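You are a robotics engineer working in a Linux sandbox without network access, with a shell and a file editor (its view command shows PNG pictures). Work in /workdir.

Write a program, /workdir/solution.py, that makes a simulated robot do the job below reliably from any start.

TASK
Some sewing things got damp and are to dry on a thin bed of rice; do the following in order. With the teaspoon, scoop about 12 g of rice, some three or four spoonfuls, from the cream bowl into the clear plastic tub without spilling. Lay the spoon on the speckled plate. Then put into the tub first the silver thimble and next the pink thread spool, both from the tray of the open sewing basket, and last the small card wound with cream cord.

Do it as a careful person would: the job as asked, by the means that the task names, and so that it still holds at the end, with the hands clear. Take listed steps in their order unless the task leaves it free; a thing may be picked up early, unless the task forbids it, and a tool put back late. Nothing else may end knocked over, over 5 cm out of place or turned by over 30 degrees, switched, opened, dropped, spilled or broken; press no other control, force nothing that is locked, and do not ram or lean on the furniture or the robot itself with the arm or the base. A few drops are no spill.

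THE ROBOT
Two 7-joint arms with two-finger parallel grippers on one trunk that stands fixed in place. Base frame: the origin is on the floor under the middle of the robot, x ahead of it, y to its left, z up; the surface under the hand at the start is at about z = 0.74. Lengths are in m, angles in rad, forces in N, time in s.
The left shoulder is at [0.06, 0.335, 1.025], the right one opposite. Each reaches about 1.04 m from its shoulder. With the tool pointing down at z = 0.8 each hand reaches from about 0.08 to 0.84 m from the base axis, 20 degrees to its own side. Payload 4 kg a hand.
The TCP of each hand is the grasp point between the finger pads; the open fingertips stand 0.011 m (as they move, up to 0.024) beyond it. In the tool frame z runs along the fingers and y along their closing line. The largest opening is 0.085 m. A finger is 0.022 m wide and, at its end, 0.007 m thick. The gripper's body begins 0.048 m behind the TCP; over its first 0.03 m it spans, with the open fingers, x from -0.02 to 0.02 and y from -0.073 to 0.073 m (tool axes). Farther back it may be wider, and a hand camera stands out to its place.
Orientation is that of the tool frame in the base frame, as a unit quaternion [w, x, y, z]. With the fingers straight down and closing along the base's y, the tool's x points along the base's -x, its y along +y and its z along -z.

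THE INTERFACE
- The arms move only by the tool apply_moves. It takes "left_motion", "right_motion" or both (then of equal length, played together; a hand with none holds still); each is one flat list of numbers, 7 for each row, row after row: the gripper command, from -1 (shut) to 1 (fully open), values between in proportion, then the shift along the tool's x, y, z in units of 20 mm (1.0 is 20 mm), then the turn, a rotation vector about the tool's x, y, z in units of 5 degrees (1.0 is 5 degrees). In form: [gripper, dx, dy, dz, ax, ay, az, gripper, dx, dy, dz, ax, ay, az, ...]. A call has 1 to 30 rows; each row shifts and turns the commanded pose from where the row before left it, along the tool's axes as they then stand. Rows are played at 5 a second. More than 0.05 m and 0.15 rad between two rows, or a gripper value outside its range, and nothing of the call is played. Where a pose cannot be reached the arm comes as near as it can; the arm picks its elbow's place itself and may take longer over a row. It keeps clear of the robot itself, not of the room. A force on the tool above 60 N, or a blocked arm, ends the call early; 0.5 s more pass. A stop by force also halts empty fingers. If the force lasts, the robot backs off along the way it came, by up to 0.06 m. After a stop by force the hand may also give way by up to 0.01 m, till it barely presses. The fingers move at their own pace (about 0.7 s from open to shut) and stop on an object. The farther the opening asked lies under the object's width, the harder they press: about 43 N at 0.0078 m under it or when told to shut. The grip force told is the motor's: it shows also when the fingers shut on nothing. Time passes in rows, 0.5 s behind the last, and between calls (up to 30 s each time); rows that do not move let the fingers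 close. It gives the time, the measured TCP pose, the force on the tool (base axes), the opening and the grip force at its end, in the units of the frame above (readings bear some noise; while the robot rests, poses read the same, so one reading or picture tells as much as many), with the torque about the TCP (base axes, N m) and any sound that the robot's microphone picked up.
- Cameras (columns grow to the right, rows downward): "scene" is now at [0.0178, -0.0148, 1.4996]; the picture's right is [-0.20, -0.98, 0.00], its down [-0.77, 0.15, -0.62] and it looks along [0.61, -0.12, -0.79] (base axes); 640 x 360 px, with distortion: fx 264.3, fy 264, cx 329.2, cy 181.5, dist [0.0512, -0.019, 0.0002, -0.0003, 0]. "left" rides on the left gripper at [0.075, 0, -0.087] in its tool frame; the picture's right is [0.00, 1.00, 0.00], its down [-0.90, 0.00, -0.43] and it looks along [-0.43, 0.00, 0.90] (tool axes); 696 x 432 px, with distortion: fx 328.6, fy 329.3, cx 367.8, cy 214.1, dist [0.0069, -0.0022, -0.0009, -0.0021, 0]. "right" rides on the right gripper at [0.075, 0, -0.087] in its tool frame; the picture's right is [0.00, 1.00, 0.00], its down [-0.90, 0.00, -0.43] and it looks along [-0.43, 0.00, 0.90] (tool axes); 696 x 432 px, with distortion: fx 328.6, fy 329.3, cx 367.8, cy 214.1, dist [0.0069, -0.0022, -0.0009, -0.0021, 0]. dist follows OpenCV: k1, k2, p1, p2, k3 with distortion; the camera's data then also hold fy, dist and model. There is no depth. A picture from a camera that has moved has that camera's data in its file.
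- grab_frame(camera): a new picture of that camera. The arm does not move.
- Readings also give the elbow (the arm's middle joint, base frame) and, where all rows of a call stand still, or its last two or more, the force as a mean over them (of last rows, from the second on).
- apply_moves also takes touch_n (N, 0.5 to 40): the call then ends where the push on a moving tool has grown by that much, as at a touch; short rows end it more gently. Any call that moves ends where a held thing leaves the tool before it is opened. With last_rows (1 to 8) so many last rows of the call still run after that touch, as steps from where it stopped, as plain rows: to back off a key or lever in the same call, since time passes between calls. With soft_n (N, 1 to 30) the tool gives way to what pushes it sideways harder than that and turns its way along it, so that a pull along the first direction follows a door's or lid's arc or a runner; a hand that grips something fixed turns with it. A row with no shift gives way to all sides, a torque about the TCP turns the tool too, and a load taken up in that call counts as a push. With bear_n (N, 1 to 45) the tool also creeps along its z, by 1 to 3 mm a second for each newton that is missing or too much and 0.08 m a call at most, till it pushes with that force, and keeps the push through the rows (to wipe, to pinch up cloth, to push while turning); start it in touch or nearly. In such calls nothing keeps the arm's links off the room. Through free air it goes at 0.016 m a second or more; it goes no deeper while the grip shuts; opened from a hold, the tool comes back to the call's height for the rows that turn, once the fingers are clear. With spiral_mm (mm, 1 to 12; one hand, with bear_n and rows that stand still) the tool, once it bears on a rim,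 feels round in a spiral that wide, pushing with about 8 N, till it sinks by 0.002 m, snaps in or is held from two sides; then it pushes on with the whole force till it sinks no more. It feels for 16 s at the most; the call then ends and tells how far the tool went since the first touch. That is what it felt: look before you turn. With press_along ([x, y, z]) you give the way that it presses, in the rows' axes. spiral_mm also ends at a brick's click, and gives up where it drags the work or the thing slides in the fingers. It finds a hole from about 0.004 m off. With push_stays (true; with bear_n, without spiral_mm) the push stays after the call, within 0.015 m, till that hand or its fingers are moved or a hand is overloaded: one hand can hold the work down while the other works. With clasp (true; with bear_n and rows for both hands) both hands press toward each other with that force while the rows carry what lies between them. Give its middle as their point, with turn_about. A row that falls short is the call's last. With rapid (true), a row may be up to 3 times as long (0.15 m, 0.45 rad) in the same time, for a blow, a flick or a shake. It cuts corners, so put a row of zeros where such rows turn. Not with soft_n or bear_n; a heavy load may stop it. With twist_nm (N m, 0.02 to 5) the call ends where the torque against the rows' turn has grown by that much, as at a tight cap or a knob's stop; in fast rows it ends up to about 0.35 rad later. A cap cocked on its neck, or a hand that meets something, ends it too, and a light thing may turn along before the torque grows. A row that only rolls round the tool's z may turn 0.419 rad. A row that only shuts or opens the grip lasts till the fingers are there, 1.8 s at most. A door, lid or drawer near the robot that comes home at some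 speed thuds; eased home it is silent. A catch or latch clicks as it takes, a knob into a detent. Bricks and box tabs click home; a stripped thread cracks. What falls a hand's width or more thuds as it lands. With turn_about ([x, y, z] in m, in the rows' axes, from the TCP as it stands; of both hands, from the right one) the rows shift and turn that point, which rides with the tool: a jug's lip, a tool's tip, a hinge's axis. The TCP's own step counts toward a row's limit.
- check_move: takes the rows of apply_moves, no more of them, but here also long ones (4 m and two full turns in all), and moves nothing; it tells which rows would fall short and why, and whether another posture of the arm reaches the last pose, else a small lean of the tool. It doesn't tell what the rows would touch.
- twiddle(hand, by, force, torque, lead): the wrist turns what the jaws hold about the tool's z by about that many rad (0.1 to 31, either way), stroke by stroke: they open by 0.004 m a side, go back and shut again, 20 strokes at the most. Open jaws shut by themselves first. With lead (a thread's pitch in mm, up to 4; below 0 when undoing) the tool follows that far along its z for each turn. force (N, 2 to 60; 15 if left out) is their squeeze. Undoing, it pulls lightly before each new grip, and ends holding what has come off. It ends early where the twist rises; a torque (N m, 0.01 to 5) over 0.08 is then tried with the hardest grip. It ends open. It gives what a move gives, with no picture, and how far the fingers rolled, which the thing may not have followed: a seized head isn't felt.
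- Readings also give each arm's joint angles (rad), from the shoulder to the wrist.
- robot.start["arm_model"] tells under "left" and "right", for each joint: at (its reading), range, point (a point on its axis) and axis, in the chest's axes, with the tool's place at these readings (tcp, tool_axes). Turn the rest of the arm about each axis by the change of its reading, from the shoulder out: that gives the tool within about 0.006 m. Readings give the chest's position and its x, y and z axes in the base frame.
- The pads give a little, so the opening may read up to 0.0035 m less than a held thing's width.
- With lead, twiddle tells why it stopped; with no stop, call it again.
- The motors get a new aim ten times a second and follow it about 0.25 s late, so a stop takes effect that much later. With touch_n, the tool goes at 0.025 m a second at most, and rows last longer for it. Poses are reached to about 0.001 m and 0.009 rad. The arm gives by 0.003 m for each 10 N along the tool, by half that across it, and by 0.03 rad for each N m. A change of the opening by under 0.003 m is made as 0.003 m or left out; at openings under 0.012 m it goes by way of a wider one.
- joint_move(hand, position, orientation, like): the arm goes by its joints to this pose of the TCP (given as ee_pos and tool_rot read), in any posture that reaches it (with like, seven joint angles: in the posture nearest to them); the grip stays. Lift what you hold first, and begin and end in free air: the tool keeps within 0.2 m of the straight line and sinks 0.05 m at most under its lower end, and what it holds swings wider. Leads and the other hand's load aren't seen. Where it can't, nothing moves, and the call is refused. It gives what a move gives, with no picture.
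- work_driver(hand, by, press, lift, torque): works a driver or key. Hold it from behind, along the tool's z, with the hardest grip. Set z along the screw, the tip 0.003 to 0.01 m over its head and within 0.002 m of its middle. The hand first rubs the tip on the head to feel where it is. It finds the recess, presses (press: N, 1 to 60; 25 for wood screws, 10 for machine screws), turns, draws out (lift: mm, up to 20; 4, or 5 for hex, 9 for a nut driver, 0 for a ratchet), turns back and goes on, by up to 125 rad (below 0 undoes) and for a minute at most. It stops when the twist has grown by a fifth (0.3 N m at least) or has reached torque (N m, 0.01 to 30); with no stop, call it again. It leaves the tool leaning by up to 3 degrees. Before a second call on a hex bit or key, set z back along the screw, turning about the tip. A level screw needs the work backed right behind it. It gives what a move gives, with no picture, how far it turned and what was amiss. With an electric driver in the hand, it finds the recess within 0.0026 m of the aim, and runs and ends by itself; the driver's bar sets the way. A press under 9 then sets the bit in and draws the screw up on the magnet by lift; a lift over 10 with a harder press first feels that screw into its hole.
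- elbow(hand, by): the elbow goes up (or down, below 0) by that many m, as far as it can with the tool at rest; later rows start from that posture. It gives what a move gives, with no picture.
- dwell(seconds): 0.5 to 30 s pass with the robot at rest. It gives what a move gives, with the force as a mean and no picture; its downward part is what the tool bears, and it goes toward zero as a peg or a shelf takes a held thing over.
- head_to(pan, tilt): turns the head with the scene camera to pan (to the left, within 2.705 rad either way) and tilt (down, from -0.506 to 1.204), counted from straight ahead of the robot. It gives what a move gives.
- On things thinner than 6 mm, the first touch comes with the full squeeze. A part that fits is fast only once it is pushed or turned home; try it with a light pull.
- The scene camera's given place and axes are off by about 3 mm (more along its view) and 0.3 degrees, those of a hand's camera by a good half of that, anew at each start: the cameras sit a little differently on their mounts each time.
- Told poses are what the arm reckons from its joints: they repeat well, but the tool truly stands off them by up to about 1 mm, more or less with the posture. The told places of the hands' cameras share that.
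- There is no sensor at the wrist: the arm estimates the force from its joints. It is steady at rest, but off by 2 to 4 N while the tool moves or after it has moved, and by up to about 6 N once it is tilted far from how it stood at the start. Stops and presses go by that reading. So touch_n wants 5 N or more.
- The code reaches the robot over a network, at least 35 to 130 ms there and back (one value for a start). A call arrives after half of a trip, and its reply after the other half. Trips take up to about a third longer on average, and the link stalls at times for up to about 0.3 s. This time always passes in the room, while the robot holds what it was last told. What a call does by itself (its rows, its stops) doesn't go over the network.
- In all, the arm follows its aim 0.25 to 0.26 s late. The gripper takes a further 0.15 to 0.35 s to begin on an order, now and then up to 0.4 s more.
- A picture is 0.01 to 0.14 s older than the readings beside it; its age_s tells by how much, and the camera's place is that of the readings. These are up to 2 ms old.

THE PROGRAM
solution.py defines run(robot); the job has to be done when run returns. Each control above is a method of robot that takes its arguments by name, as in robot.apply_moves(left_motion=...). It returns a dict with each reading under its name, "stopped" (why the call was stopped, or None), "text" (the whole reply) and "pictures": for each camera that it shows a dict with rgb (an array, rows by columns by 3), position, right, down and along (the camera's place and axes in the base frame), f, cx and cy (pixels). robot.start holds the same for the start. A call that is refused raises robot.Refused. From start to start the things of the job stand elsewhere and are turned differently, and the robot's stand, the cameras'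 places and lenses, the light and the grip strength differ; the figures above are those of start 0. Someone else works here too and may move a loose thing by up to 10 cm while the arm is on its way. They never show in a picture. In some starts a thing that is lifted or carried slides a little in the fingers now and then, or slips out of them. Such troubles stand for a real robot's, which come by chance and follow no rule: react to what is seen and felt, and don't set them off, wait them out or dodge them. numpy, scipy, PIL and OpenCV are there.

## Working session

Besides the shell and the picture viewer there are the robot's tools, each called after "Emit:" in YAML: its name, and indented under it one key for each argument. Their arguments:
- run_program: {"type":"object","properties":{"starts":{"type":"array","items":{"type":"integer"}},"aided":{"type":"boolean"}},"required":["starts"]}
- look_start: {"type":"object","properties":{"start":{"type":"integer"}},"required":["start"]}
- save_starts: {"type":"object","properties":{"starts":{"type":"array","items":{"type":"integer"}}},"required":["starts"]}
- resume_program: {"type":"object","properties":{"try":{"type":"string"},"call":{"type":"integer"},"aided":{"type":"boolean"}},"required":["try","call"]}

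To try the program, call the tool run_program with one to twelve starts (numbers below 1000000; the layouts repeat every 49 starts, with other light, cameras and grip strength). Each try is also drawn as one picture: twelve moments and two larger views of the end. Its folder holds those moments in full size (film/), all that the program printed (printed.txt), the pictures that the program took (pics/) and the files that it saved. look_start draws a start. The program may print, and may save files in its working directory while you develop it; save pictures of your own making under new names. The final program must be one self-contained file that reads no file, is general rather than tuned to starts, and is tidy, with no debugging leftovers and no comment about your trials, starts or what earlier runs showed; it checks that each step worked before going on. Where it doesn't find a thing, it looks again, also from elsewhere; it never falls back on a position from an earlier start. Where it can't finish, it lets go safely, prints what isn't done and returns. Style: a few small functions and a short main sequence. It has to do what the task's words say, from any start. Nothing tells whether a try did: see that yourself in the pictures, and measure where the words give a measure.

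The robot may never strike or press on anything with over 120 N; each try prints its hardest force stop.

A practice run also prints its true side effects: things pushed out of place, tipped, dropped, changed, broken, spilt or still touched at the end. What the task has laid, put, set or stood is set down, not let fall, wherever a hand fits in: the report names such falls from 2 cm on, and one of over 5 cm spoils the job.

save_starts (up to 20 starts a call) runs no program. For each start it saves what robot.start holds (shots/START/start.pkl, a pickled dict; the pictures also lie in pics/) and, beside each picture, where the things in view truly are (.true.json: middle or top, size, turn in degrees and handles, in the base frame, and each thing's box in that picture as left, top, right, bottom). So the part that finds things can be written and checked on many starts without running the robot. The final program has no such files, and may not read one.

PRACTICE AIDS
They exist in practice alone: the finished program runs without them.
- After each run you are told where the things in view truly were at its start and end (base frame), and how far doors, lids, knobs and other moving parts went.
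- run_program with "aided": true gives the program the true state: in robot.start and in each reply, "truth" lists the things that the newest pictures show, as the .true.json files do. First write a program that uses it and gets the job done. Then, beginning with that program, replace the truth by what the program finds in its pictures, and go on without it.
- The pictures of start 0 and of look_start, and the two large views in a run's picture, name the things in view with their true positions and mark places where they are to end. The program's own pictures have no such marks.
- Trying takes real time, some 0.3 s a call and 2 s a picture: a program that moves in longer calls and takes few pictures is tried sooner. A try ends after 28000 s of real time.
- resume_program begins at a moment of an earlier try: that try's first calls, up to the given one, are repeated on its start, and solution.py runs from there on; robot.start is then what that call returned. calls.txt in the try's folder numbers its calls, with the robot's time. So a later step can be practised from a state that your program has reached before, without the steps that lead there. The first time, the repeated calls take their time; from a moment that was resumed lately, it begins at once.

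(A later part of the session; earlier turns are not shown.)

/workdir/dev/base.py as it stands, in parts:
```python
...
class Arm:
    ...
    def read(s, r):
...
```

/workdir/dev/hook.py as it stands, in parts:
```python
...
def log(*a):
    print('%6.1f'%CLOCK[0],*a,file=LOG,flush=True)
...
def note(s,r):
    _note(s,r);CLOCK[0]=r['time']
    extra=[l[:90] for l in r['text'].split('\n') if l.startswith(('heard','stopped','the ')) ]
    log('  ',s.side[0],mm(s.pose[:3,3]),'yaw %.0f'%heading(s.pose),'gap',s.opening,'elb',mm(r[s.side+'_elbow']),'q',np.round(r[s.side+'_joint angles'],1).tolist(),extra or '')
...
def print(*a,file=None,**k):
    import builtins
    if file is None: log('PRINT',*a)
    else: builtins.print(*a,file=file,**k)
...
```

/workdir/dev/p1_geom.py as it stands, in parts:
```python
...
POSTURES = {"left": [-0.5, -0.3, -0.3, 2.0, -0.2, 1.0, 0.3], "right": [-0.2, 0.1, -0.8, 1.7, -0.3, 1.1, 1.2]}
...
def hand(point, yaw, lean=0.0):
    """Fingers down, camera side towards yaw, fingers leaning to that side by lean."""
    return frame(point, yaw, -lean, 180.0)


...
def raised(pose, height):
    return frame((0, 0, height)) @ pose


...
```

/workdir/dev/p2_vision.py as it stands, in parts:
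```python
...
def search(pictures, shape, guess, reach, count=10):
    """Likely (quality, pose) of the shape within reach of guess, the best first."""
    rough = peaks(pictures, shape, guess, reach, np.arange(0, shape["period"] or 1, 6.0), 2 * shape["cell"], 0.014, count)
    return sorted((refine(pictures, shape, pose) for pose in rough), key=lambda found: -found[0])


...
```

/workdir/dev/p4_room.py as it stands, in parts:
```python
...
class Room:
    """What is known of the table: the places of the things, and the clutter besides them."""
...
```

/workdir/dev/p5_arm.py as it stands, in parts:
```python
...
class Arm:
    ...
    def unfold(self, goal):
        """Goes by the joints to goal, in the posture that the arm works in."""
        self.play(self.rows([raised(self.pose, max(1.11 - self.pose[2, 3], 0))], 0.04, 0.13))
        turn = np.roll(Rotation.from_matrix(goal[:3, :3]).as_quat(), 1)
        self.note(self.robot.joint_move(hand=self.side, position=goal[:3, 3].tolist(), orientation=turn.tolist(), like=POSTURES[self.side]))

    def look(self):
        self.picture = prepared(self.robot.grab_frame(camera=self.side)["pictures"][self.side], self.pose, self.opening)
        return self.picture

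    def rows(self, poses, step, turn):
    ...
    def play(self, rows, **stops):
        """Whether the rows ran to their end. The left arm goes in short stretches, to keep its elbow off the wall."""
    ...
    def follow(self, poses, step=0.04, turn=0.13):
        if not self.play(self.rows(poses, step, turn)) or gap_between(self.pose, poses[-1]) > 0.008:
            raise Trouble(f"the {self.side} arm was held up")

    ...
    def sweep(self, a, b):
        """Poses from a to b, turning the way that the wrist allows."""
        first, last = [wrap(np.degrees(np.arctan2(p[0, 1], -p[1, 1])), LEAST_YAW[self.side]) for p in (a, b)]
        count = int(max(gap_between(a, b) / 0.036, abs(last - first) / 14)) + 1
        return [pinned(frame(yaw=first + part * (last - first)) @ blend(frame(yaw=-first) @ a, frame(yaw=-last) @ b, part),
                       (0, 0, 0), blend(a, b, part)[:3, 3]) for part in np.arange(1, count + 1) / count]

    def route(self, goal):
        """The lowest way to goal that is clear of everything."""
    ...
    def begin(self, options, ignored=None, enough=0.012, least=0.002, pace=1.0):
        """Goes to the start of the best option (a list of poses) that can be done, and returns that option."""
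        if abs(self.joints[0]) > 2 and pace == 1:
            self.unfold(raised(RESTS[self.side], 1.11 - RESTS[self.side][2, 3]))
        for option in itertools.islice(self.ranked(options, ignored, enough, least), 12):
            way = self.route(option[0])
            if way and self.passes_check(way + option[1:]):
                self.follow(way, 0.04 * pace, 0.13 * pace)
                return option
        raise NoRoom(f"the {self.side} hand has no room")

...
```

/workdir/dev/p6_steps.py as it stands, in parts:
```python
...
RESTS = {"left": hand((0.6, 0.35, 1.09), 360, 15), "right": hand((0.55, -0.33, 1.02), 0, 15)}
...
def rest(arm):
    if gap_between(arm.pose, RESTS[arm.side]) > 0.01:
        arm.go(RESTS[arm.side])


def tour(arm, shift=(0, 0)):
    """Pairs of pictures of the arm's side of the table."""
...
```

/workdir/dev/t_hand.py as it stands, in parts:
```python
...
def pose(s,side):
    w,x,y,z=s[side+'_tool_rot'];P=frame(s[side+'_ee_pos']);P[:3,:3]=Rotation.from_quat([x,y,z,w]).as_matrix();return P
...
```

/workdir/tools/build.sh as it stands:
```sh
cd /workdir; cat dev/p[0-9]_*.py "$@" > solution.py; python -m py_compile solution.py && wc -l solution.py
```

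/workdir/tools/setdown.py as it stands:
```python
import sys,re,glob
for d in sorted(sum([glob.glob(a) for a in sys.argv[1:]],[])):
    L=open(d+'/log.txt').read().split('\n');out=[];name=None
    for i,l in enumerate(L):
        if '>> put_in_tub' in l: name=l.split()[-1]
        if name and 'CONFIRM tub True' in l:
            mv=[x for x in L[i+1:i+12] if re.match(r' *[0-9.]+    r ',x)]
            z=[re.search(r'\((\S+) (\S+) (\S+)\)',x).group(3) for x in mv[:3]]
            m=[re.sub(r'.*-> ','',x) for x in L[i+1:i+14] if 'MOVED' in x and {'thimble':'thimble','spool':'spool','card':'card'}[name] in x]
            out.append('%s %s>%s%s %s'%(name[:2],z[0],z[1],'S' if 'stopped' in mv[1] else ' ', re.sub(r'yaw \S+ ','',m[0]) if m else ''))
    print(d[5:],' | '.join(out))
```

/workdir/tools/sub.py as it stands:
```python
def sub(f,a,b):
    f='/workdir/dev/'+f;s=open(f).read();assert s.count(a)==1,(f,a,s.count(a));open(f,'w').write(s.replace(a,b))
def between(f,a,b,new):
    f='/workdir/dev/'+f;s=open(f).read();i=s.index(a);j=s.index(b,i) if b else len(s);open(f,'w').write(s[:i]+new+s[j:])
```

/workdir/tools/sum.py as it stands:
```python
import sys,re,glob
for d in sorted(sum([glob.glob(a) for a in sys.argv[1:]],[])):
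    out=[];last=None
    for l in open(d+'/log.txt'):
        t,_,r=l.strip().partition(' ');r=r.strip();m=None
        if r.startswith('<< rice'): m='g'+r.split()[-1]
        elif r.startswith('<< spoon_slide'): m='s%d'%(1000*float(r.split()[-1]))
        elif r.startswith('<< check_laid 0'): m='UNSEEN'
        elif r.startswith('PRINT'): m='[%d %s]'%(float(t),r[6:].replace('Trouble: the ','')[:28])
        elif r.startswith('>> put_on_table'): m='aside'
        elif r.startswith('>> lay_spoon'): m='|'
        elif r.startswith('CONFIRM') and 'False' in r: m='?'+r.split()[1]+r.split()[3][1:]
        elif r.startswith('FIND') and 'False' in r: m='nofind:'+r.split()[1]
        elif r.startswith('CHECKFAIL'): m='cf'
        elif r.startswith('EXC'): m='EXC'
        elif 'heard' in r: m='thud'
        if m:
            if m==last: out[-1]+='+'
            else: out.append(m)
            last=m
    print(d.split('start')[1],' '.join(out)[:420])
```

```bash
cd /workdir && python tools/sum.py 'runs/028*'; tail -12 runs/028_start58/log.txt | cut -c1-200; python tools/setdown.py 'runs/028*'
```

```text
18 aside g0.1 s6 aside g5.1 s13 aside g8.8 s4 g9.9 s3 g13.1 | aside+
20 aside cf g4.4 s2 g7.3 s2 g11.1 | aside+
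34 aside g4.3 s3 g7.6 s3 g11.6 | aside+
47 g5.7 s3 g8.9 s2 g12.9 | aside+
48 g4.5 s2 g7.8 s2 g11.3 | aside+ ?tub.21
52 aside g5.1 s4 g8.4 s3 g12.2 | aside+
55 aside g5.3 s1 g8.6 s1 g10.6 s1 g13.3 | aside+
58 cf [114 Trouble: it found no way the] [115 Trouble: it found no way the] [116 Trouble: it found no way the] [117 Trouble: it found no way the] [118 Trouble: it found no way the] [119 Trouble: it found no way the] aside [120 Trouble: it found no way the] aside [120 Trouble: it found no way the] aside [121 Trouble: it found no way the] aside [122 Trouble: it found no way the] aside [123 Trouble: it found no way the] as
 121.8 PRINT Trouble: it found no way there; nothing moved.
 121.8 >> put_on_table
 122.7    r (708 -134 1111) yaw -46 gap 0.0076 elb (351 -117 1242) q [-2.5, -1.0, -1.6, 0.3, -0.9, 1.8, -0.9] 
 122.7 PRINT Trouble: it found no way there; nothing moved.
 122.7 >> put_on_table
 123.6    r (708 -134 1111) yaw -46 gap 0.0076 elb (351 -117 1242) q [-2.5, -1.0, -1.6, 0.3, -0.9, 1.8, -0.9] 
 123.6 PRINT Trouble: it found no way there; nothing moved.
 123.6 >> put_on_table
 124.5    r (708 -134 1111) yaw -46 gap 0.0076 elb (351 -117 1242) q [-2.5, -1.0, -1.6, 0.3, -0.9, 1.8, -0.9] 
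 124.5 PRINT Trouble: it found no way there; nothing moved.
 124.5 PRINT Not done: rice into the tub, spoon onto the plate, thimble into the tub, spool into the tub, card into the tub.
 124.5 END
028_start18 th 850>806  (693 -148 757) tilt 5 | sp 860>816  (739 -141 762) tilt 11 | ca 848>805  (714 -192 762) tilt 5
028_start20 th 851>806  (801 -89 757) tilt 4 | sp 862>815  (839 -87 761) tilt 8 | ca 849>803  (821 -134 764) tilt 10
028_start34 th 850>806  (802 -146 759) tilt 2 | sp 860>816  (836 -141 760) tilt 7 | ca 848>805  (821 -194 764) tilt 10
028_start47 th 850>806  (750 -139 758) tilt 8 | sp 859>815  (791 -136 761) tilt 2 | ca 850>803  (770 -186 764) tilt 1
028_start48 th 850>804  (795 -138 758) tilt 12 | sp 860>813  (835 -137 761) tilt 9 | ca 848>805  (811 -187 765) tilt 5
028_start52 th 848>805  (751 -142 757) tilt 3 | sp 859>814  (790 -139 762) tilt 7 | ca 848>804  (766 -194 763) tilt 5
028_start55 th 852>805  (704 -124 757) tilt 14 | sp 859>814  (739 -137 761) tilt 10 | ca 849>804  (718 -184 765) tilt 4
028_start58 
```

```bash
cd /workdir && grep -v FIND runs/028_start58/log.txt | awk '$1>60' | head -50 | cut -c1-200; grep -h "cf\|CHECKFAIL" runs/02[5-8]*/log.txt | wc -l; grep -c . /dev/null; for d in runs/02[5-8]*; do awk -v d=$d '/ q \[/{split($0,a,"q \\[");split(a[2],b,",");q=b[1]+0; if(q<0)q=-q; if(q>m)m=q} END{if(m>1.6)print d,m}' $d/log.txt; done
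```

```text
  67.2    r (440 -531 1090) yaw 90 gap 0.0216 elb (163 -512 1390) q [-1.0, 0.5, -0.6, 1.2, -0.1, 1.7, 2.1] 
  76.4    r (282 -10 817) yaw -76 gap 0.0216 elb (58 -17 1307) q [-1.6, -0.8, -2.5, 1.7, -0.2, 1.1, -2.2] 
  76.4 CONFIRM spoon True 0.31 (4 -1) 0
  77.7    r (286 -14 787) yaw -77 gap 0.0216 elb (63 -0 1286) q [-1.6, -0.9, -2.5, 1.7, -0.2, 1.0, -2.2] 
  79.5    r (286 -12 766) yaw -77 gap 0.0216 elb (66 9 1275) q [-1.6, -0.9, -2.5, 1.7, -0.2, 1.0, -2.2] 
  81.1    r (285 -12 766) yaw -76 gap 0.0076 elb (66 8 1276) q [-1.6, -0.9, -2.5, 1.7, -0.2, 1.0, -2.2] 
  82.5    r (285 -13 816) yaw -77 gap 0.0076 elb (59 -16 1306) q [-1.6, -0.8, -2.5, 1.7, -0.2, 1.1, -2.2] 
  82.5 >> scoop
  85.6    r (540 -150 856) yaw -45 gap 0.0076 elb (211 -96 1341) q [-2.2, -0.7, -2.6, 1.7, 0.1, 0.7, -1.3] 
  85.6 INHAND 19 spoon off (-3 0 -1) tilt 2 vs 0
  85.6 CONFIRM bowl True 0.89 (4 -2)
  88.5    r (546 -154 876) yaw -44 gap 0.0076 elb (391 -207 1254) q [-2.8, -1.0, -2.5, 1.1, -0.8, 1.7, -0.5] 
  95.1    r (549 -159 840) yaw -45 gap 0.0076 elb (179 -4 1263) q [-2.0, -1.0, -2.0, 1.7, -0.7, 0.7, -0.7] 
 100.5    r (550 -158 840) yaw -44 gap 0.0076 elb (182 1 1255) q [-2.0, -1.0, -2.0, 1.7, -0.7, 0.8, -0.7] 
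 100.5 >> pour tub
 100.5 CHECKFAIL (731 -210 866) -38
 104.2    r (703 -133 845) yaw -45 gap 0.0076 elb (302 -27 1188) q [-2.3, -1.2, -2.0, 1.1, -0.7, 1.1, -0.8] 
 104.2 INHAND 20 spoon off (-3 1 -1) tilt 3 vs 0
 104.2 CONFIRM tub True 0.51 (4 -2) -2
 109.1    r (706 -208 847) yaw -41 gap 0.0076 elb (444 -282 1190) q [-3.1, -1.2, -2.4, 1.4, -1.8, 1.6, 0.1] 
 112.3    r (707 -133 846) yaw -46 gap 0.0076 elb (304 -1 1124) q [-2.2, -1.3, -1.7, 1.0, -1.0, 1.3, -0.7] 
 114.6    r (708 -134 1110) yaw -46 gap 0.0076 elb (350 -116 1242) q [-2.5, -1.0, -1.6, 0.3, -0.9, 1.8, -0.9] 
 114.6 PRINT Trouble: it found no way there; nothing moved.
 115.5    r (708 -134 1110) yaw -46 gap 0.0076 elb (350 -116 1242) q [-2.5, -1.0, -1.6, 0.3, -0.9, 1.8, -0.9] 
 115.5 PRINT Trouble: it found no way there; nothing moved.
 116.4    r (708 -134 1110) yaw -46 gap 0.0076 elb (351 -117 1242) q [-2.5, -1.0, -1.6, 0.3, -0.9, 1.8, -0.9] 
 116.4 PRINT Trouble: it found no way there; nothing moved.
 117.2    r (708 -134 1111) yaw -46 gap 0.0076 elb (351 -117 1242) q [-2.5, -1.0, -1.6, 0.3, -0.9, 1.8, -0.9] 
 117.2 PRINT Trouble: it found no way there; nothing moved.
 118.1    r (708 -134 1111) yaw -46 gap 0.0076 elb (351 -117 1242) q [-2.5, -1.0, -1.6, 0.3, -0.9, 1.8, -0.9] 
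 118.1 PRINT Trouble: it found no way there; nothing moved.
 119.2    r (708 -134 1111) yaw -46 gap 0.0076 elb (351 -117 1242) q [-2.5, -1.0, -1.6, 0.3, -0.9, 1.8, -0.9] 
 119.2 PRINT Trouble: it found no way there; nothing moved.
 119.2 >> put_on_table
 120.0    r (708 -134 1111) yaw -46 gap 0.0076 elb (351 -117 1242) q [-2.5, -1.0, -1.6, 0.3, -0.9, 1.8, -0.9] 
 120.0 PRINT Trouble: it found no way there; nothing moved.
 120.0 >> put_on_table
 120.9    r (708 -134 1111) yaw -46 gap 0.0076 elb (351 -117 1242) q [-2.5, -1.0, -1.6, 0.3, -0.9, 1.8, -0.9] 
 120.9 PRINT Trouble: it found no way there; nothing moved.
 120.9 >> put_on_table
 121.8    r (708 -134 1111) yaw -46 gap 0.0076 elb (351 -117 1242) q [-2.5, -1.0, -1.6, 0.3, -0.9, 1.8, -0.9] 
 121.8 PRINT Trouble: it found no way there; nothing moved.
 121.8 >> put_on_table
 122.7    r (708 -134 1111) yaw -46 gap 0.0076 elb (351 -117 1242) q [-2.5, -1.0, -1.6, 0.3, -0.9, 1.8, -0.9] 
 122.7 PRINT Trouble: it found no way there; nothing moved.
 122.7 >> put_on_table
 123.6    r (708 -134 1111) yaw -46 gap 0.0076 elb (351 -117 1242) q [-2.5, -1.0, -1.6, 0.3, -0.9, 1.8, -0.9] 
 123.6 PRINT Trouble: it found no way there; nothing moved.
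 123.6 >> put_on_table
 124.5    r (708 -134 1111) yaw -46 gap 0.0076 elb (351 -117 1242) q [-2.5, -1.0, -1.6, 0.3, -0.9, 1.8, -0.9] 
10
0
runs/025_start22 1.7
runs/027_start20 3.1
runs/027_start29 3.1
runs/027_start32 1.7
runs/027_start42 3.1
runs/028_start20 3.1
runs/028_start58 3.1
```

```bash
cd /workdir && cat > tools/post.py <<'E'
import sys,re,glob,numpy as np
for d in sorted(sum([glob.glob(a) for a in sys.argv[1:]],[])):
    L=[l for l in open(d+'/log.txt') if re.match(r'\s*[\d.]+\s+r \(',l)]
    q=np.array([eval(re.search(r'q (\[.*?\])',l).group(1)) for l in L])
    if q[:,0].min()<-1.25:
        k=np.flatnonzero(q[:,0]<-1.25)
        print(d,'min q0',q[:,0].min(),'n',len(k),'first',L[k[0]].strip()[:110])
        if k[-1]+1<len(L) and q[:,0].min()<-2: print('      last',L[k[-1]].strip()[:110],'\n      next',L[k[-1]+1].strip()[:110])
E
python tools/post.py 'runs/02[4-8]*'
```

```text
runs/024_start22 min q0 -1.4 n 4 first 88.7    r (547 -354 953) yaw -22 gap 0.0075 elb (135 -738 1098) q [-1.4, 1.4, -1.6, 1.8, 0.5, 0.7, -0.3]
runs/025_start22 min q0 -1.4 n 4 first 85.5    r (544 -356 953) yaw -22 gap 0.0075 elb (131 -740 1091) q [-1.4, 1.4, -1.6, 1.8, 0.6, 0.7, -0.3]
runs/027_start20 min q0 -3.1 n 14 first 81.9    r (351 -87 817) yaw -83 gap 0.0225 elb (71 15 1265) q [-1.6, -0.9, -2.1, 1.8, -0.4, 1.1, -1.8]
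      last 110.3    r (626 -365 938) yaw 120 gap 0.0221 elb (441 -284 1198) q [-3.1, -1.1, -1.9, 0.8, -1.2, 2.0, 2.7] 
      next 119.5    r (550 -330 1110) yaw -0 gap 0.0221 elb (156 -317 1434) q [0.2, 0.2, 0.3, 1.4, -0.1, 1.2, 0.1]
runs/027_start29 min q0 -3.1 n 14 first 84.3    r (249 -117 818) yaw -99 gap 0.0221 elb (33 -55 1343) q [-1.5, -0.7, -2.1, 2.2, -0.7, 0.8, -1.8]
      last 113.1    r (604 -400 1095) yaw 120 gap 0.0224 elb (375 -289 1301) q [-3.1, -0.8, -2.0, 0.7, -0.9, 2.1, 2.6] 
      next 122.2    r (550 -330 1110) yaw 0 gap 0.0224 elb (156 -317 1434) q [0.2, 0.2, 0.3, 1.4, -0.1, 1.2, 0.1]
runs/027_start42 min q0 -3.1 n 13 first 81.9    r (295 -100 817) yaw -102 gap 0.022 elb (75 -4 1291) q [-1.7, -0.9, -2.2, 1.8, -0.4, 1.1, -2.1]
      last 122.1    r (702 -133 1110) yaw -45 gap 0.008 elb (338 -103 1245) q [-2.5, -1.0, -1.6, 0.4, -0.9, 1.8, -0.9] 
      next 131.0    r (550 -330 1109) yaw 0 gap 0.008 elb (156 -313 1434) q [0.2, 0.2, 0.3, 1.4, -0.1, 1.2, 0.1]
runs/028_start20 min q0 -3.1 n 14 first 77.0    r (354 -87 818) yaw -82 gap 0.0225 elb (72 17 1264) q [-1.6, -1.0, -2.1, 1.8, -0.5, 1.1, -1.8]
      last 104.6    r (626 -366 930) yaw 120 gap 0.0221 elb (444 -284 1192) q [-3.1, -1.1, -1.9, 0.8, -1.2, 2.0, 2.7] 
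      next 114.1    r (550 -330 1110) yaw 0 gap 0.0221 elb (157 -316 1434) q [0.2, 0.2, 0.3, 1.4, -0.1, 1.2, 0.1]
runs/028_start58 min q0 -3.1 n 24 first 76.4    r (282 -10 817) yaw -76 gap 0.0216 elb (58 -17 1307) q [-1.6, -0.8, -2.5, 1.7, -0.2, 1.1, -2.2]
```

```bash
cd /workdir && awk 'NR>=66 && NR<=92' runs/028_start58/calls.txt | cut -c1-110; cat dev/e9.py | head -30
```

```text
66 77.7 s apply_moves
67 79.5 s apply_moves
68 81.1 s apply_moves
69 82.5 s apply_moves
70 82.6 s check_move
71 85.6 s apply_moves
72 85.7 s grab_frame
73 88.5 s apply_moves
74 95.1 s apply_moves
75 100.5 s apply_moves
76 100.7 s check_move
77 100.8 s check_move
78 104.2 s apply_moves
79 104.3 s grab_frame
80 109.1 s apply_moves
81 112.3 s apply_moves
82 114.6 s apply_moves
83 115.5 s apply_moves
84 116.4 s apply_moves
85 117.2 s apply_moves
86 118.1 s apply_moves
87 119.2 s apply_moves
88 120.0 s apply_moves
89 120.9 s apply_moves
90 121.8 s apply_moves
91 122.7 s apply_moves
92 123.6 s apply_moves


def drop(arm,spot,rng,roll=0,pitch=0):
    arm.begin([[frame(spot,y,pitch,roll)@arm.grip] for y in sorted(rng.permutation(np.arange(0,360,15)),key=lambda y:abs(wrap(y))>100)],enough=.005)
    name=arm.held;arm.fingers(arm.opening+.02);arm.fingers(0);arm.room.lose(name,(*spot[:2],TABLE))
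    learn(arm.robot.grab_frame(camera='scene').get('truth'))

def run(robot):
    learn(robot.start.get('truth'));learn(robot.start.get('truth'))
    rng=np.random.default_rng(int(KNOWN['teaspoon']['yaw'])%100)
    room=Room();left,right=Arm(robot,'left',room),Arm(robot,'right',room)
    try:
        survey(left,right)
        C=lambda n:room.places[n][:3,3]
        for target,h,roll in (('table',.2,60),('table',.15,-70),('bowl',.18,30),('tub',.12,0),('plate',.1,0),(None,0,0)):
            ok=attempt(robot,take_spoon,left,right)
            if ok: right.look()
            log('TAKEN',ok,'next',target)
            if not ok or not target: break
            spot=(C('bowl')+(0.03,-.2,0) if target=='table' else C(target))+(*rng.uniform(-.03,.03,2),h)
            drop(right,spot,rng,roll)
        clear_hand(right)
    except Exception: log('EXC',traceback.format_exc()[-700:])
```

```bash
cd /workdir && cat > dev/e10.py <<'E'


def run(robot):
    room=Room();right=Arm(robot,'right',room);right.command=-1
    right.play(right.rows([raised(right.pose, max(1.11 - right.pose[2, 3], 0))], 0.04, 0.13))
    here=right.pose.copy()
    goals=[('rest',raised(RESTS['right'],1.11-RESTS['right'][2,3])),('near',hand((.42,-.2,1.11),0,15)),('near2',hand((.35,-.33,1.11),0,0)),('here',here)]
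    for n,g in goals:
        for like in (POSTURES['right'],[0.2,0.2,0.3,1.4,-0.1,1.2,0.1],None):
            turn = np.roll(Rotation.from_matrix(g[:3, :3]).as_quat(), 1)
            try:
                right.note(robot.joint_move(hand='right', position=g[:3, 3].tolist(), orientation=turn.tolist(), **({'like':like} if like else {})))
                print('OK',n,like,right.joints,file=_sys.stdout);return
            except robot.Refused as e: print('refused',n,like,e,file=_sys.stdout)
E
sh tools/build.sh dev/hook.py dev/e10.py
```

```text
1099 solution.py
```

Emit:
resume_program:
  try: "028_start58"
  call: 69

```text
start 58: the program ran to its end; ended at 92 s after 5 calls; force stops 0; side effects: drawer teaspoon is still touched; picture: runs/029_start58/film.png
truly, at the start (base frame, m): teaspoon middle [0.289, -0.041, 0.747], turned -77.0 degrees; cereal bowl middle [0.59, -0.2, 0.774], turned 90.0 degrees; notions tub middle [0.77, -0.18, 0.765], turned 90.0 degrees; plate middle [0.359, -0.496, 0.753], turned 175.0 degrees; thimble middle [0.725, 0.375, 0.82], turned 90.0 degrees; thread spool middle [0.785, 0.35, 0.825], turned 90.0 degrees; card of piping cord middle [0.495, 0.018, 0.755], turned 79.0 degrees; drinking glass middle [0.405, -0.178, 0.814], turned 90.0 degrees; steam iron middle [0.66, 0.169, 0.863], turned -81.0 degrees; starch can cap middle [0.498, 0.342, 0.864], turned 100.0 degrees; thread spool middle [0.65, 0.275, 0.825], turned 90.0 degrees; starch can middle [0.498, 0.342, 0.803], turned 100.0 degrees; steam iron cord middle [0.428, 0.272, 0.749]; thread spool middle [0.605, 0.362, 0.825], turned 90.0 degrees; notions tray middle [0.69, 0.319, 0.821], turned 90.0 degrees
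truly, at the end (base frame, m): teaspoon middle [0.445, -0.199, 1.085], turned 0.0 degrees; cereal bowl middle [0.59, -0.2, 0.774], turned 90.0 degrees; notions tub middle [0.77, -0.18, 0.765], turned 90.0 degrees; plate middle [0.359, -0.496, 0.753], turned 175.0 degrees; thimble middle [0.725, 0.375, 0.82], turned 90.0 degrees; thread spool middle [0.785, 0.35, 0.825], turned 90.0 degrees; card of piping cord middle [0.495, 0.018, 0.755], turned 79.0 degrees; sewing basket lid middle [0.69, 0.461, 0.914], turned to 108.0 degrees (shut 0.0, open 108.0); starch can cap middle [0.498, 0.342, 0.864], turned 100.0 degrees; thread spool middle [0.605, 0.362, 0.825], turned 90.0 degrees; thread spool middle [0.65, 0.275, 0.825], turned 90.0 degrees; notions tray middle [0.69, 0.319, 0.821], turned 90.0 degrees; drinking glass middle [0.405, -0.178, 0.814], turned 90.0 degrees; starch can middle [0.498, 0.342, 0.803], turned 100.0 degrees; steam iron middle [0.66, 0.169, 0.863], turned -81.0 degrees; elastic roll middle [0.765, 0.272, 0.824], turned 90.0 degrees
truly, parts that move: sewing basket lid turns from 0 (shut) to 108 (open) degrees: 108 at the start, 108 to 108 on the way, 108 at the end
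refused rest [-0.2, 0.1, -0.8, 1.7, -0.3, 1.1, 1.2] it found no way there; nothing moved
refused rest [0.2, 0.2, 0.3, 1.4, -0.1, 1.2, 0.1] it found no way there; nothing moved
refused rest None it found no way there; nothing moved
OK near [-0.2, 0.1, -0.8, 1.7, -0.3, 1.1, 1.2] [-1.417, -0.377, -1.332, 1.674, -0.394, 1.297, 0.106]
```

Emit:
resume_program:
  try: "028_start58"
  call: 81

```text
start 58: the program ran to its end; ended at 120 s after 4 calls; force stops 0; side effects: drawer teaspoon is still touched; picture: runs/030_start58/film.png
truly, at the start (base frame, m): teaspoon middle [0.289, -0.041, 0.747], turned -77.0 degrees; cereal bowl middle [0.59, -0.2, 0.774], turned 90.0 degrees; notions tub middle [0.77, -0.18, 0.765], turned 90.0 degrees; plate middle [0.359, -0.496, 0.753], turned 175.0 degrees; thimble middle [0.725, 0.375, 0.82], turned 90.0 degrees; thread spool middle [0.785, 0.35, 0.825], turned 90.0 degrees; card of piping cord middle [0.495, 0.018, 0.755], turned 79.0 degrees; drinking glass middle [0.405, -0.178, 0.814], turned 90.0 degrees; steam iron middle [0.66, 0.169, 0.863], turned -81.0 degrees; starch can cap middle [0.498, 0.342, 0.864], turned 100.0 degrees; thread spool middle [0.65, 0.275, 0.825], turned 90.0 degrees; starch can middle [0.498, 0.342, 0.803], turned 100.0 degrees; steam iron cord middle [0.428, 0.272, 0.749]; thread spool middle [0.605, 0.362, 0.825], turned 90.0 degrees; notions tray middle [0.69, 0.319, 0.821], turned 90.0 degrees
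truly, at the end (base frame, m): teaspoon middle [0.575, -0.329, 1.085], turned 0.0 degrees; cereal bowl middle [0.59, -0.2, 0.774], turned 90.0 degrees; notions tub middle [0.77, -0.18, 0.765], turned 90.0 degrees; plate middle [0.359, -0.496, 0.753], turned 175.0 degrees; thimble middle [0.725, 0.375, 0.82], turned 90.0 degrees; thread spool middle [0.785, 0.35, 0.825], turned 90.0 degrees; card of piping cord middle [0.495, 0.018, 0.755], turned 79.0 degrees; sewing basket lid middle [0.69, 0.461, 0.914], turned to 108.0 degrees (shut 0.0, open 108.0); starch can cap middle [0.498, 0.342, 0.864], turned 100.0 degrees; thread spool middle [0.605, 0.362, 0.825], turned 90.0 degrees; thread spool middle [0.65, 0.275, 0.825], turned 90.0 degrees; notions tray middle [0.69, 0.319, 0.821], turned 90.0 degrees; starch can middle [0.498, 0.342, 0.803], turned 100.0 degrees; steam iron middle [0.66, 0.169, 0.863], turned -81.0 degrees; elastic roll middle [0.765, 0.272, 0.824], turned 90.0 degrees; steam iron heat dial middle [0.663, 0.169, 0.828], turned to 0.0 degrees (shut 0.0, open 270.0)
truly, parts that move: sewing basket lid turns from 0 (shut) to 108 (open) degrees: 108 at the start, 108 to 108 on the way, 108 at the end; steam iron heat dial turns from 0 (shut) to 270 (open) degrees: 0 at the start, 0 to 0 on the way, 0 at the end
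refused rest [-0.2, 0.1, -0.8, 1.7, -0.3, 1.1, 1.2] it found no way there; nothing moved
refused rest [0.2, 0.2, 0.3, 1.4, -0.1, 1.2, 0.1] it found no way there; nothing moved
OK rest None [-2.328, -0.59, -1.597, 1.393, -0.745, 1.491, 0.63]
```

```bash
cd /workdir && awk 'NR>=58 && NR<=66' runs/028_start58/calls.txt | cut -c1-110; cat > dev/e10.py <<'E'


def run(robot):
    room=Room();right=Arm(robot,'right',room);right.command=-1 if right.opening<.01 else 1
    def go(p,n):
        right.follow(right.sweep(right.pose,p));print(n,np.round(right.joints,1),np.round(right.elbow,2),file=_sys.stdout)
    low=hand((.282,-.01,.95),-76,25);fwd=hand((.54,-.15,.97),-45,25);far=hand((.72,-.2,.97),-40,0)
    if right.command>0:
        for via in (RESTS['right'],hand((.65,-.2,1.02),0,15)):
            go(via,'via');go(low,'low');go(fwd,'fwd');go(far,'far');go(RESTS['right'],'rest');go(hand((.44,-.53,1.09),90,25),'station')
    else:
        right.follow([raised(right.pose,.2)])
        go(RESTS['right'],'rest');go(hand((.4,-.4,1.05),0,15),'back');go(hand((.35,-.5,1.05),0,15),'back2');go(RESTS['right'],'rest');go(far,'far')
E
sh tools/build.sh dev/hook.py dev/e10.py
```

```text
58 49.6 s grab_frame
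59 49.8 s check_move
60 51.1 s apply_moves
61 51.3 s grab_frame
62 67.2 s apply_moves
63 67.3 s check_move
64 76.4 s apply_moves
65 76.5 s grab_frame
66 77.7 s apply_moves
1098 solution.py
```

Emit:
resume_program:
  try: "028_start58"
  call: 61

```text
start 58: the program ran to its end; ended at 87 s after 12 calls; force stops 0; side effects: none; picture: runs/031_start58/film.png
truly, at the start (base frame, m): teaspoon middle [0.289, -0.041, 0.747], turned -77.0 degrees; cereal bowl middle [0.59, -0.2, 0.774], turned 90.0 degrees; notions tub middle [0.77, -0.18, 0.765], turned 90.0 degrees; plate middle [0.359, -0.496, 0.753], turned 175.0 degrees; thimble middle [0.725, 0.375, 0.82], turned 90.0 degrees; thread spool middle [0.785, 0.35, 0.825], turned 90.0 degrees; card of piping cord middle [0.495, 0.018, 0.755], turned 79.0 degrees; drinking glass middle [0.405, -0.178, 0.814], turned 90.0 degrees; steam iron middle [0.66, 0.169, 0.863], turned -81.0 degrees; starch can cap middle [0.498, 0.342, 0.864], turned 100.0 degrees; thread spool middle [0.65, 0.275, 0.825], turned 90.0 degrees; starch can middle [0.498, 0.342, 0.803], turned 100.0 degrees; steam iron cord middle [0.428, 0.272, 0.749]; thread spool middle [0.605, 0.362, 0.825], turned 90.0 degrees; notions tray middle [0.69, 0.319, 0.821], turned 90.0 degrees
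truly, at the end (base frame, m): teaspoon middle [0.289, -0.041, 0.747], turned -77.0 degrees; cereal bowl middle [0.59, -0.2, 0.774], turned 90.0 degrees; notions tub middle [0.77, -0.18, 0.765], turned 90.0 degrees; plate middle [0.359, -0.496, 0.753], turned 175.0 degrees; thimble middle [0.725, 0.375, 0.82], turned 90.0 degrees; thread spool middle [0.785, 0.35, 0.825], turned 90.0 degrees; card of piping cord middle [0.495, 0.018, 0.755], turned 79.0 degrees; sewing basket lid middle [0.69, 0.461, 0.914], turned to 108.0 degrees (shut 0.0, open 108.0); starch can cap middle [0.498, 0.342, 0.864], turned 100.0 degrees; thread spool middle [0.605, 0.362, 0.825], turned 90.0 degrees; thread spool middle [0.65, 0.275, 0.825], turned 90.0 degrees; notions tray middle [0.69, 0.319, 0.821], turned 90.0 degrees; starch can middle [0.498, 0.342, 0.803], turned 100.0 degrees; steam iron middle [0.66, 0.169, 0.863], turned -81.0 degrees; elastic roll middle [0.765, 0.272, 0.824], turned 90.0 degrees; sewing basket middle [0.69, 0.319, 0.784], turned 90.0 degrees
truly, parts that move: sewing basket lid turns from 0 (shut) to 108 (open) degrees: 108 at the start, 108 to 108 on the way, 108 at the end
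via [-0.1  0.3 -0.1  1.6  0.   1.  -0. ] [ 0.18 -0.35  1.43]
low [ 1.5  0.6  0.6  1.6  0.   1.4 -2.3] [ 0.08 -0.1   1.38]
fwd [ 0.9  0.5  0.5  1.6  0.2  1.  -1.4] [ 0.19 -0.16  1.39]
far [ 0.2  1.   0.3  0.4 -0.2  1.7 -0.8] [ 0.41 -0.25  1.24]
rest [ 0.1  0.3  0.1  1.7 -0.1  0.9  0.1] [ 0.18 -0.32  1.43]
station [-0.7  0.5 -0.   1.2 -0.3  1.8  2.3] [ 0.2  -0.46  1.4 ]
via [ 0.4  0.6  0.2  1.2 -0.   1.1 -0.2] [ 0.27 -0.26  1.38]
low [ 1.7  0.6  0.8  1.6 -0.1  1.4 -2.2] [ 0.04 -0.08  1.36]
fwd [ 1.1  0.6  0.7  1.6  0.1  1.  -1.3] [ 0.18 -0.14  1.38]
far [ 0.3  1.   0.4  0.4 -0.4  1.7 -0.8] [ 0.41 -0.24  1.24]
rest [ 0.3  0.3  0.4  1.7 -0.1  1.   0.1] [ 0.18 -0.3   1.43]
station [-0.6  0.5  0.2  1.2 -0.4  1.8  2.4] [ 0.22 -0.44  1.4 ]
```

Emit:
resume_program:
  try: "028_start58"
  call: 81

```text
start 58: the program ran to its end; ended at 126 s after 6 calls; force stops 0; side effects: drawer teaspoon is still touched; picture: runs/032_start58/film.png
truly, at the start (base frame, m): teaspoon middle [0.289, -0.041, 0.747], turned -77.0 degrees; cereal bowl middle [0.59, -0.2, 0.774], turned 90.0 degrees; notions tub middle [0.77, -0.18, 0.765], turned 90.0 degrees; plate middle [0.359, -0.496, 0.753], turned 175.0 degrees; thimble middle [0.725, 0.375, 0.82], turned 90.0 degrees; thread spool middle [0.785, 0.35, 0.825], turned 90.0 degrees; card of piping cord middle [0.495, 0.018, 0.755], turned 79.0 degrees; drinking glass middle [0.405, -0.178, 0.814], turned 90.0 degrees; steam iron middle [0.66, 0.169, 0.863], turned -81.0 degrees; starch can cap middle [0.498, 0.342, 0.864], turned 100.0 degrees; thread spool middle [0.65, 0.275, 0.825], turned 90.0 degrees; starch can middle [0.498, 0.342, 0.803], turned 100.0 degrees; steam iron cord middle [0.428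, 0.272, 0.749]; thread spool middle [0.605, 0.362, 0.825], turned 90.0 degrees; notions tray middle [0.69, 0.319, 0.821], turned 90.0 degrees
truly, at the end (base frame, m): teaspoon middle [0.726, -0.206, 0.941], turned -40.0 degrees; cereal bowl middle [0.59, -0.2, 0.774], turned 90.0 degrees; notions tub middle [0.77, -0.18, 0.765], turned 90.0 degrees; plate middle [0.359, -0.496, 0.753], turned 175.0 degrees; thimble middle [0.725, 0.375, 0.82], turned 90.0 degrees; thread spool middle [0.785, 0.35, 0.825], turned 90.0 degrees; card of piping cord middle [0.495, 0.018, 0.755], turned 79.0 degrees; sewing basket lid middle [0.69, 0.461, 0.914], turned to 108.0 degrees (shut 0.0, open 108.0); starch can cap middle [0.498, 0.342, 0.864], turned 100.0 degrees; thread spool middle [0.605, 0.362, 0.825], turned 90.0 degrees; thread spool middle [0.65, 0.275, 0.825], turned 90.0 degrees; notions tray middle [0.69, 0.319, 0.821], turned 90.0 degrees; starch can middle [0.498, 0.342, 0.803], turned 100.0 degrees; steam iron middle [0.66, 0.169, 0.863], turned -81.0 degrees; elastic roll middle [0.765, 0.272, 0.824], turned 90.0 degrees; steam iron heat dial middle [0.663, 0.169, 0.828], turned to 0.0 degrees (shut 0.0, open 270.0)
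truly, parts that move: sewing basket lid turns from 0 (shut) to 108 (open) degrees: 108 at the start, 108 to 108 on the way, 108 at the end; steam iron heat dial turns from 0 (shut) to 270 (open) degrees: 0 at the start, 0 to 0 on the way, 0 at the end
rest [-2.3 -0.6 -1.8  1.6 -0.7  1.2  0.7] [ 0.22 -0.15  1.37]
back [-1.8 -0.3 -1.2  1.9 -0.5  1.1  0.8] [ 0.08 -0.2   1.43]
back2 [-1.9 -0.1 -1.1  1.9 -0.3  1.1  0.9] [ 0.07 -0.27  1.44]
rest [-0.7  0.4 -1.   1.6  0.5  1.  -0.4] [ 0.19 -0.44  1.41]
far [ 0.1  1.1 -0.6  0.4  0.5  1.7 -1. ] [ 0.42 -0.31  1.23]
```

```bash
cd /workdir && python - <<'E'
import re,glob,numpy as np
for side in 'lr':
    rows=[]
    for d in sorted(glob.glob('runs/02[3-8]*')):
        try: L=[l for l in open(d+'/log.txt') if re.match(r'\s*[\d.]+\s+%s \('%side,l)]
        except: continue
        q=np.array([eval(re.search(r'q (\[.*?\])',l).group(1)) for l in L])
        if len(q): rows.append((d,q[:,0].min(),q[:,0].max(),q[:,1].min(),np.abs(q[:,6]).max()))
    a=np.array([r[1:] for r in rows]);print(side,len(a),np.percentile(a,[0,5,50,95,100],axis=0).T)
E
```

```text
l 38 [[-0.6   -0.5   -0.5   -0.5   -0.5  ]
 [-0.1    0.1    0.6    1.115  1.2  ]
 [-0.3   -0.3   -0.3   -0.3   -0.3  ]
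 [ 2.4    2.4    2.6    2.815  2.9  ]]
r 38 [[-3.1  -3.1  -1.1  -1.1  -1.1 ]
 [ 0.    0.88  1.4   1.7   1.8 ]
 [-1.3  -1.3   0.    0.    0.  ]
 [ 2.4   2.4   2.6   3.1   3.1 ]]
```

```bash
cd /workdir && python - <<'E'
exec(open('/workdir/tools/sub.py').read())
sub('dev/p5_arm.py','''        if abs(self.joints[0]) > 2 and pace == 1:
            self.unfold(raised(RESTS[self.side], 1.11 - RESTS[self.side][2, 3]))
''','''        if self.side == "right" and self.joints[0] < -1.45 and self.joints[1] < -0.3 and pace == 1:
            self.untwist()
''')
sub('dev/p5_arm.py','''    def look(self):''','''    def untwist(self):
        """Drawn in and put out again, the right arm's first joint comes back from the end of its range."""
        for goal in (hand((0.35, -0.5, 1.05), 0, 15), RESTS["right"]):
            self.follow(self.route(goal) or [self.pose])

    def look(self):''')
E
grep -n "table = tour" dev/*.py | head; grep -n "def survey" dev/p*.py
```

```text
dev/p6_steps.py:43:        table = tour(right, shift)
dev/p6_steps.py:37:def survey(left, right):Traceback (most recent call last):
  File "<stdin>", line 2, in <module>
  File "<string>", line 2, in sub
FileNotFoundError: [Errno 2] No such file or directory: '/workdir/dev/dev/p5_arm.py'
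```

```bash
cd /workdir && cat tools/sub.py && python - <<'E'
exec(open('/workdir/tools/sub.py').read())
sub('p5_arm.py','''        if abs(self.joints[0]) > 2 and pace == 1:
            self.unfold(raised(RESTS[self.side], 1.11 - RESTS[self.side][2, 3]))
''','''        if self.side == "right" and self.joints[0] < -1.45 and self.joints[1] < -0.3 and pace == 1:
            self.untwist()
''')
sub('p5_arm.py','''    def look(self):''','''    def untwist(self):
        """Drawn in and put out again, the right arm's first joint comes back from the end of its range."""
        for goal in (hand((0.35, -0.5, 1.05), 0, 15), RESTS["right"]):
            self.follow(self.route(goal) or [self.pose])

    def look(self):''')
sub('p6_steps.py','''        table = tour(right, shift)
''','''        table = tour(right, shift)
        rest(right)
''')
E
sh tools/build.sh dev/hook.py; grep -v "^ *[0-9.]*    [lr] " runs/028_start18/log.txt | cut -c1-120 | sed -n 8,60p
```

```text
def sub(f,a,b):
    f='/workdir/dev/'+f;s=open(f).read();assert s.count(a)==1,(f,a,s.count(a));open(f,'w').write(s.replace(a,b))
def between(f,a,b,new):
    f='/workdir/dev/'+f;s=open(f).read();i=s.index(a);j=s.index(b,i) if b else len(s);open(f,'w').write(s[:i]+new+s[j:])
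1091 solution.py
  58.1 FIND tray True 0.59 (-3 -2) 0 cpu 3
  58.1 >> pick spoon
  77.0 CONFIRM spoon True 0.31 (-2 2) 1
  83.0 >> put_on_table
  98.0 >> pick spoon
 101.0 MOVED teaspoon (331 -106 747) -> (608 -411 747) yaw 1.0 tilt 18
 101.0 CONFIRM spoon True 0.52 (-1 -1) -1
 110.9 >> scoop
 113.9 INHAND 20 spoon off (1 1 0) tilt 18 vs 0
 113.9 CONFIRM bowl True 0.96 (-0 -2)
 128.8 >> pour tub
 132.3 INHAND 21 spoon off (0 2 3) tilt 91 vs 0
 132.3 CONFIRM tub True 0.96 (-1 -1) 0
 143.8 INHAND 22 spoon off (1 3 3) tilt 115 vs 25
 143.8 CONFIRM tub True 0.95 (-1 -2) 0
 143.8 << rice mm2 22 g 0.1
 143.8 << spoon_slide (-1 -3 -6) 0.0068
 143.8 >> put_on_table
 154.6 >> pick spoon
 155.8 >> look_for spoon
 157.6 MOVED teaspoon (759 -141 867) -> (614 -399 747) yaw -11.0 tilt 13
 161.1 FIND spoon True 0.42 (0 -1) 0 cpu 6
 168.6 CONFIRM spoon True 0.40 (-1 -0) 0
 175.0 >> scoop
 179.1 INHAND 27 spoon off (1 -1 1) tilt 9 vs 0
 179.1 CONFIRM bowl True 0.85 (-0 0)
 193.9 >> pour tub
 198.4 INHAND 28 spoon off (1 -1 1) tilt 9 vs 0
 198.4 CONFIRM tub True 0.93 (0 0) 0
 208.5 INHAND 29 spoon off (1 -1 1) tilt 16 vs 25
 208.5 CONFIRM tub True 0.98 (0 0) 0
 208.5 << rice mm2 1616 g 5.1
 208.5 << spoon_slide (6 -1 -12) 0.0135
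 208.5 >> put_on_table
 220.9 >> pick spoon
 222.0 >> look_for spoon
 223.9 MOVED teaspoon (667 -167 862) -> (610 -411 747) yaw -32.0 tilt 13
 227.4 FIND spoon True 0.37 (-0 -0) 0 cpu 7
 236.2 CONFIRM spoon True 0.44 (0 -1) 2
 242.3 >> scoop
 245.3 INHAND 34 spoon off (-0 -2 1) tilt 3 vs 0
 245.3 CONFIRM bowl True 0.92 (-2 -2)
 260.2 >> pour tub
 263.7 INHAND 35 spoon off (-1 -3 0) tilt 3 vs 0
 263.7 CONFIRM tub True 0.92 (-1 -1) 0
 273.6 INHAND 36 spoon off (-1 -2 1) tilt 28 vs 25
 273.6 CONFIRM tub True 0.92 (-1 -1) -2
 273.6 << rice mm2 2805 g 8.8
 273.6 << spoon_slide (-1 -4 2) 0.0046
 273.6 >> scoop
 278.9 INHAND 37 spoon off (-1 -2 1) tilt 3 vs 0
 278.9 CONFIRM bowl True 0.90 (-0 0)
 295.9 >> pour tub
```

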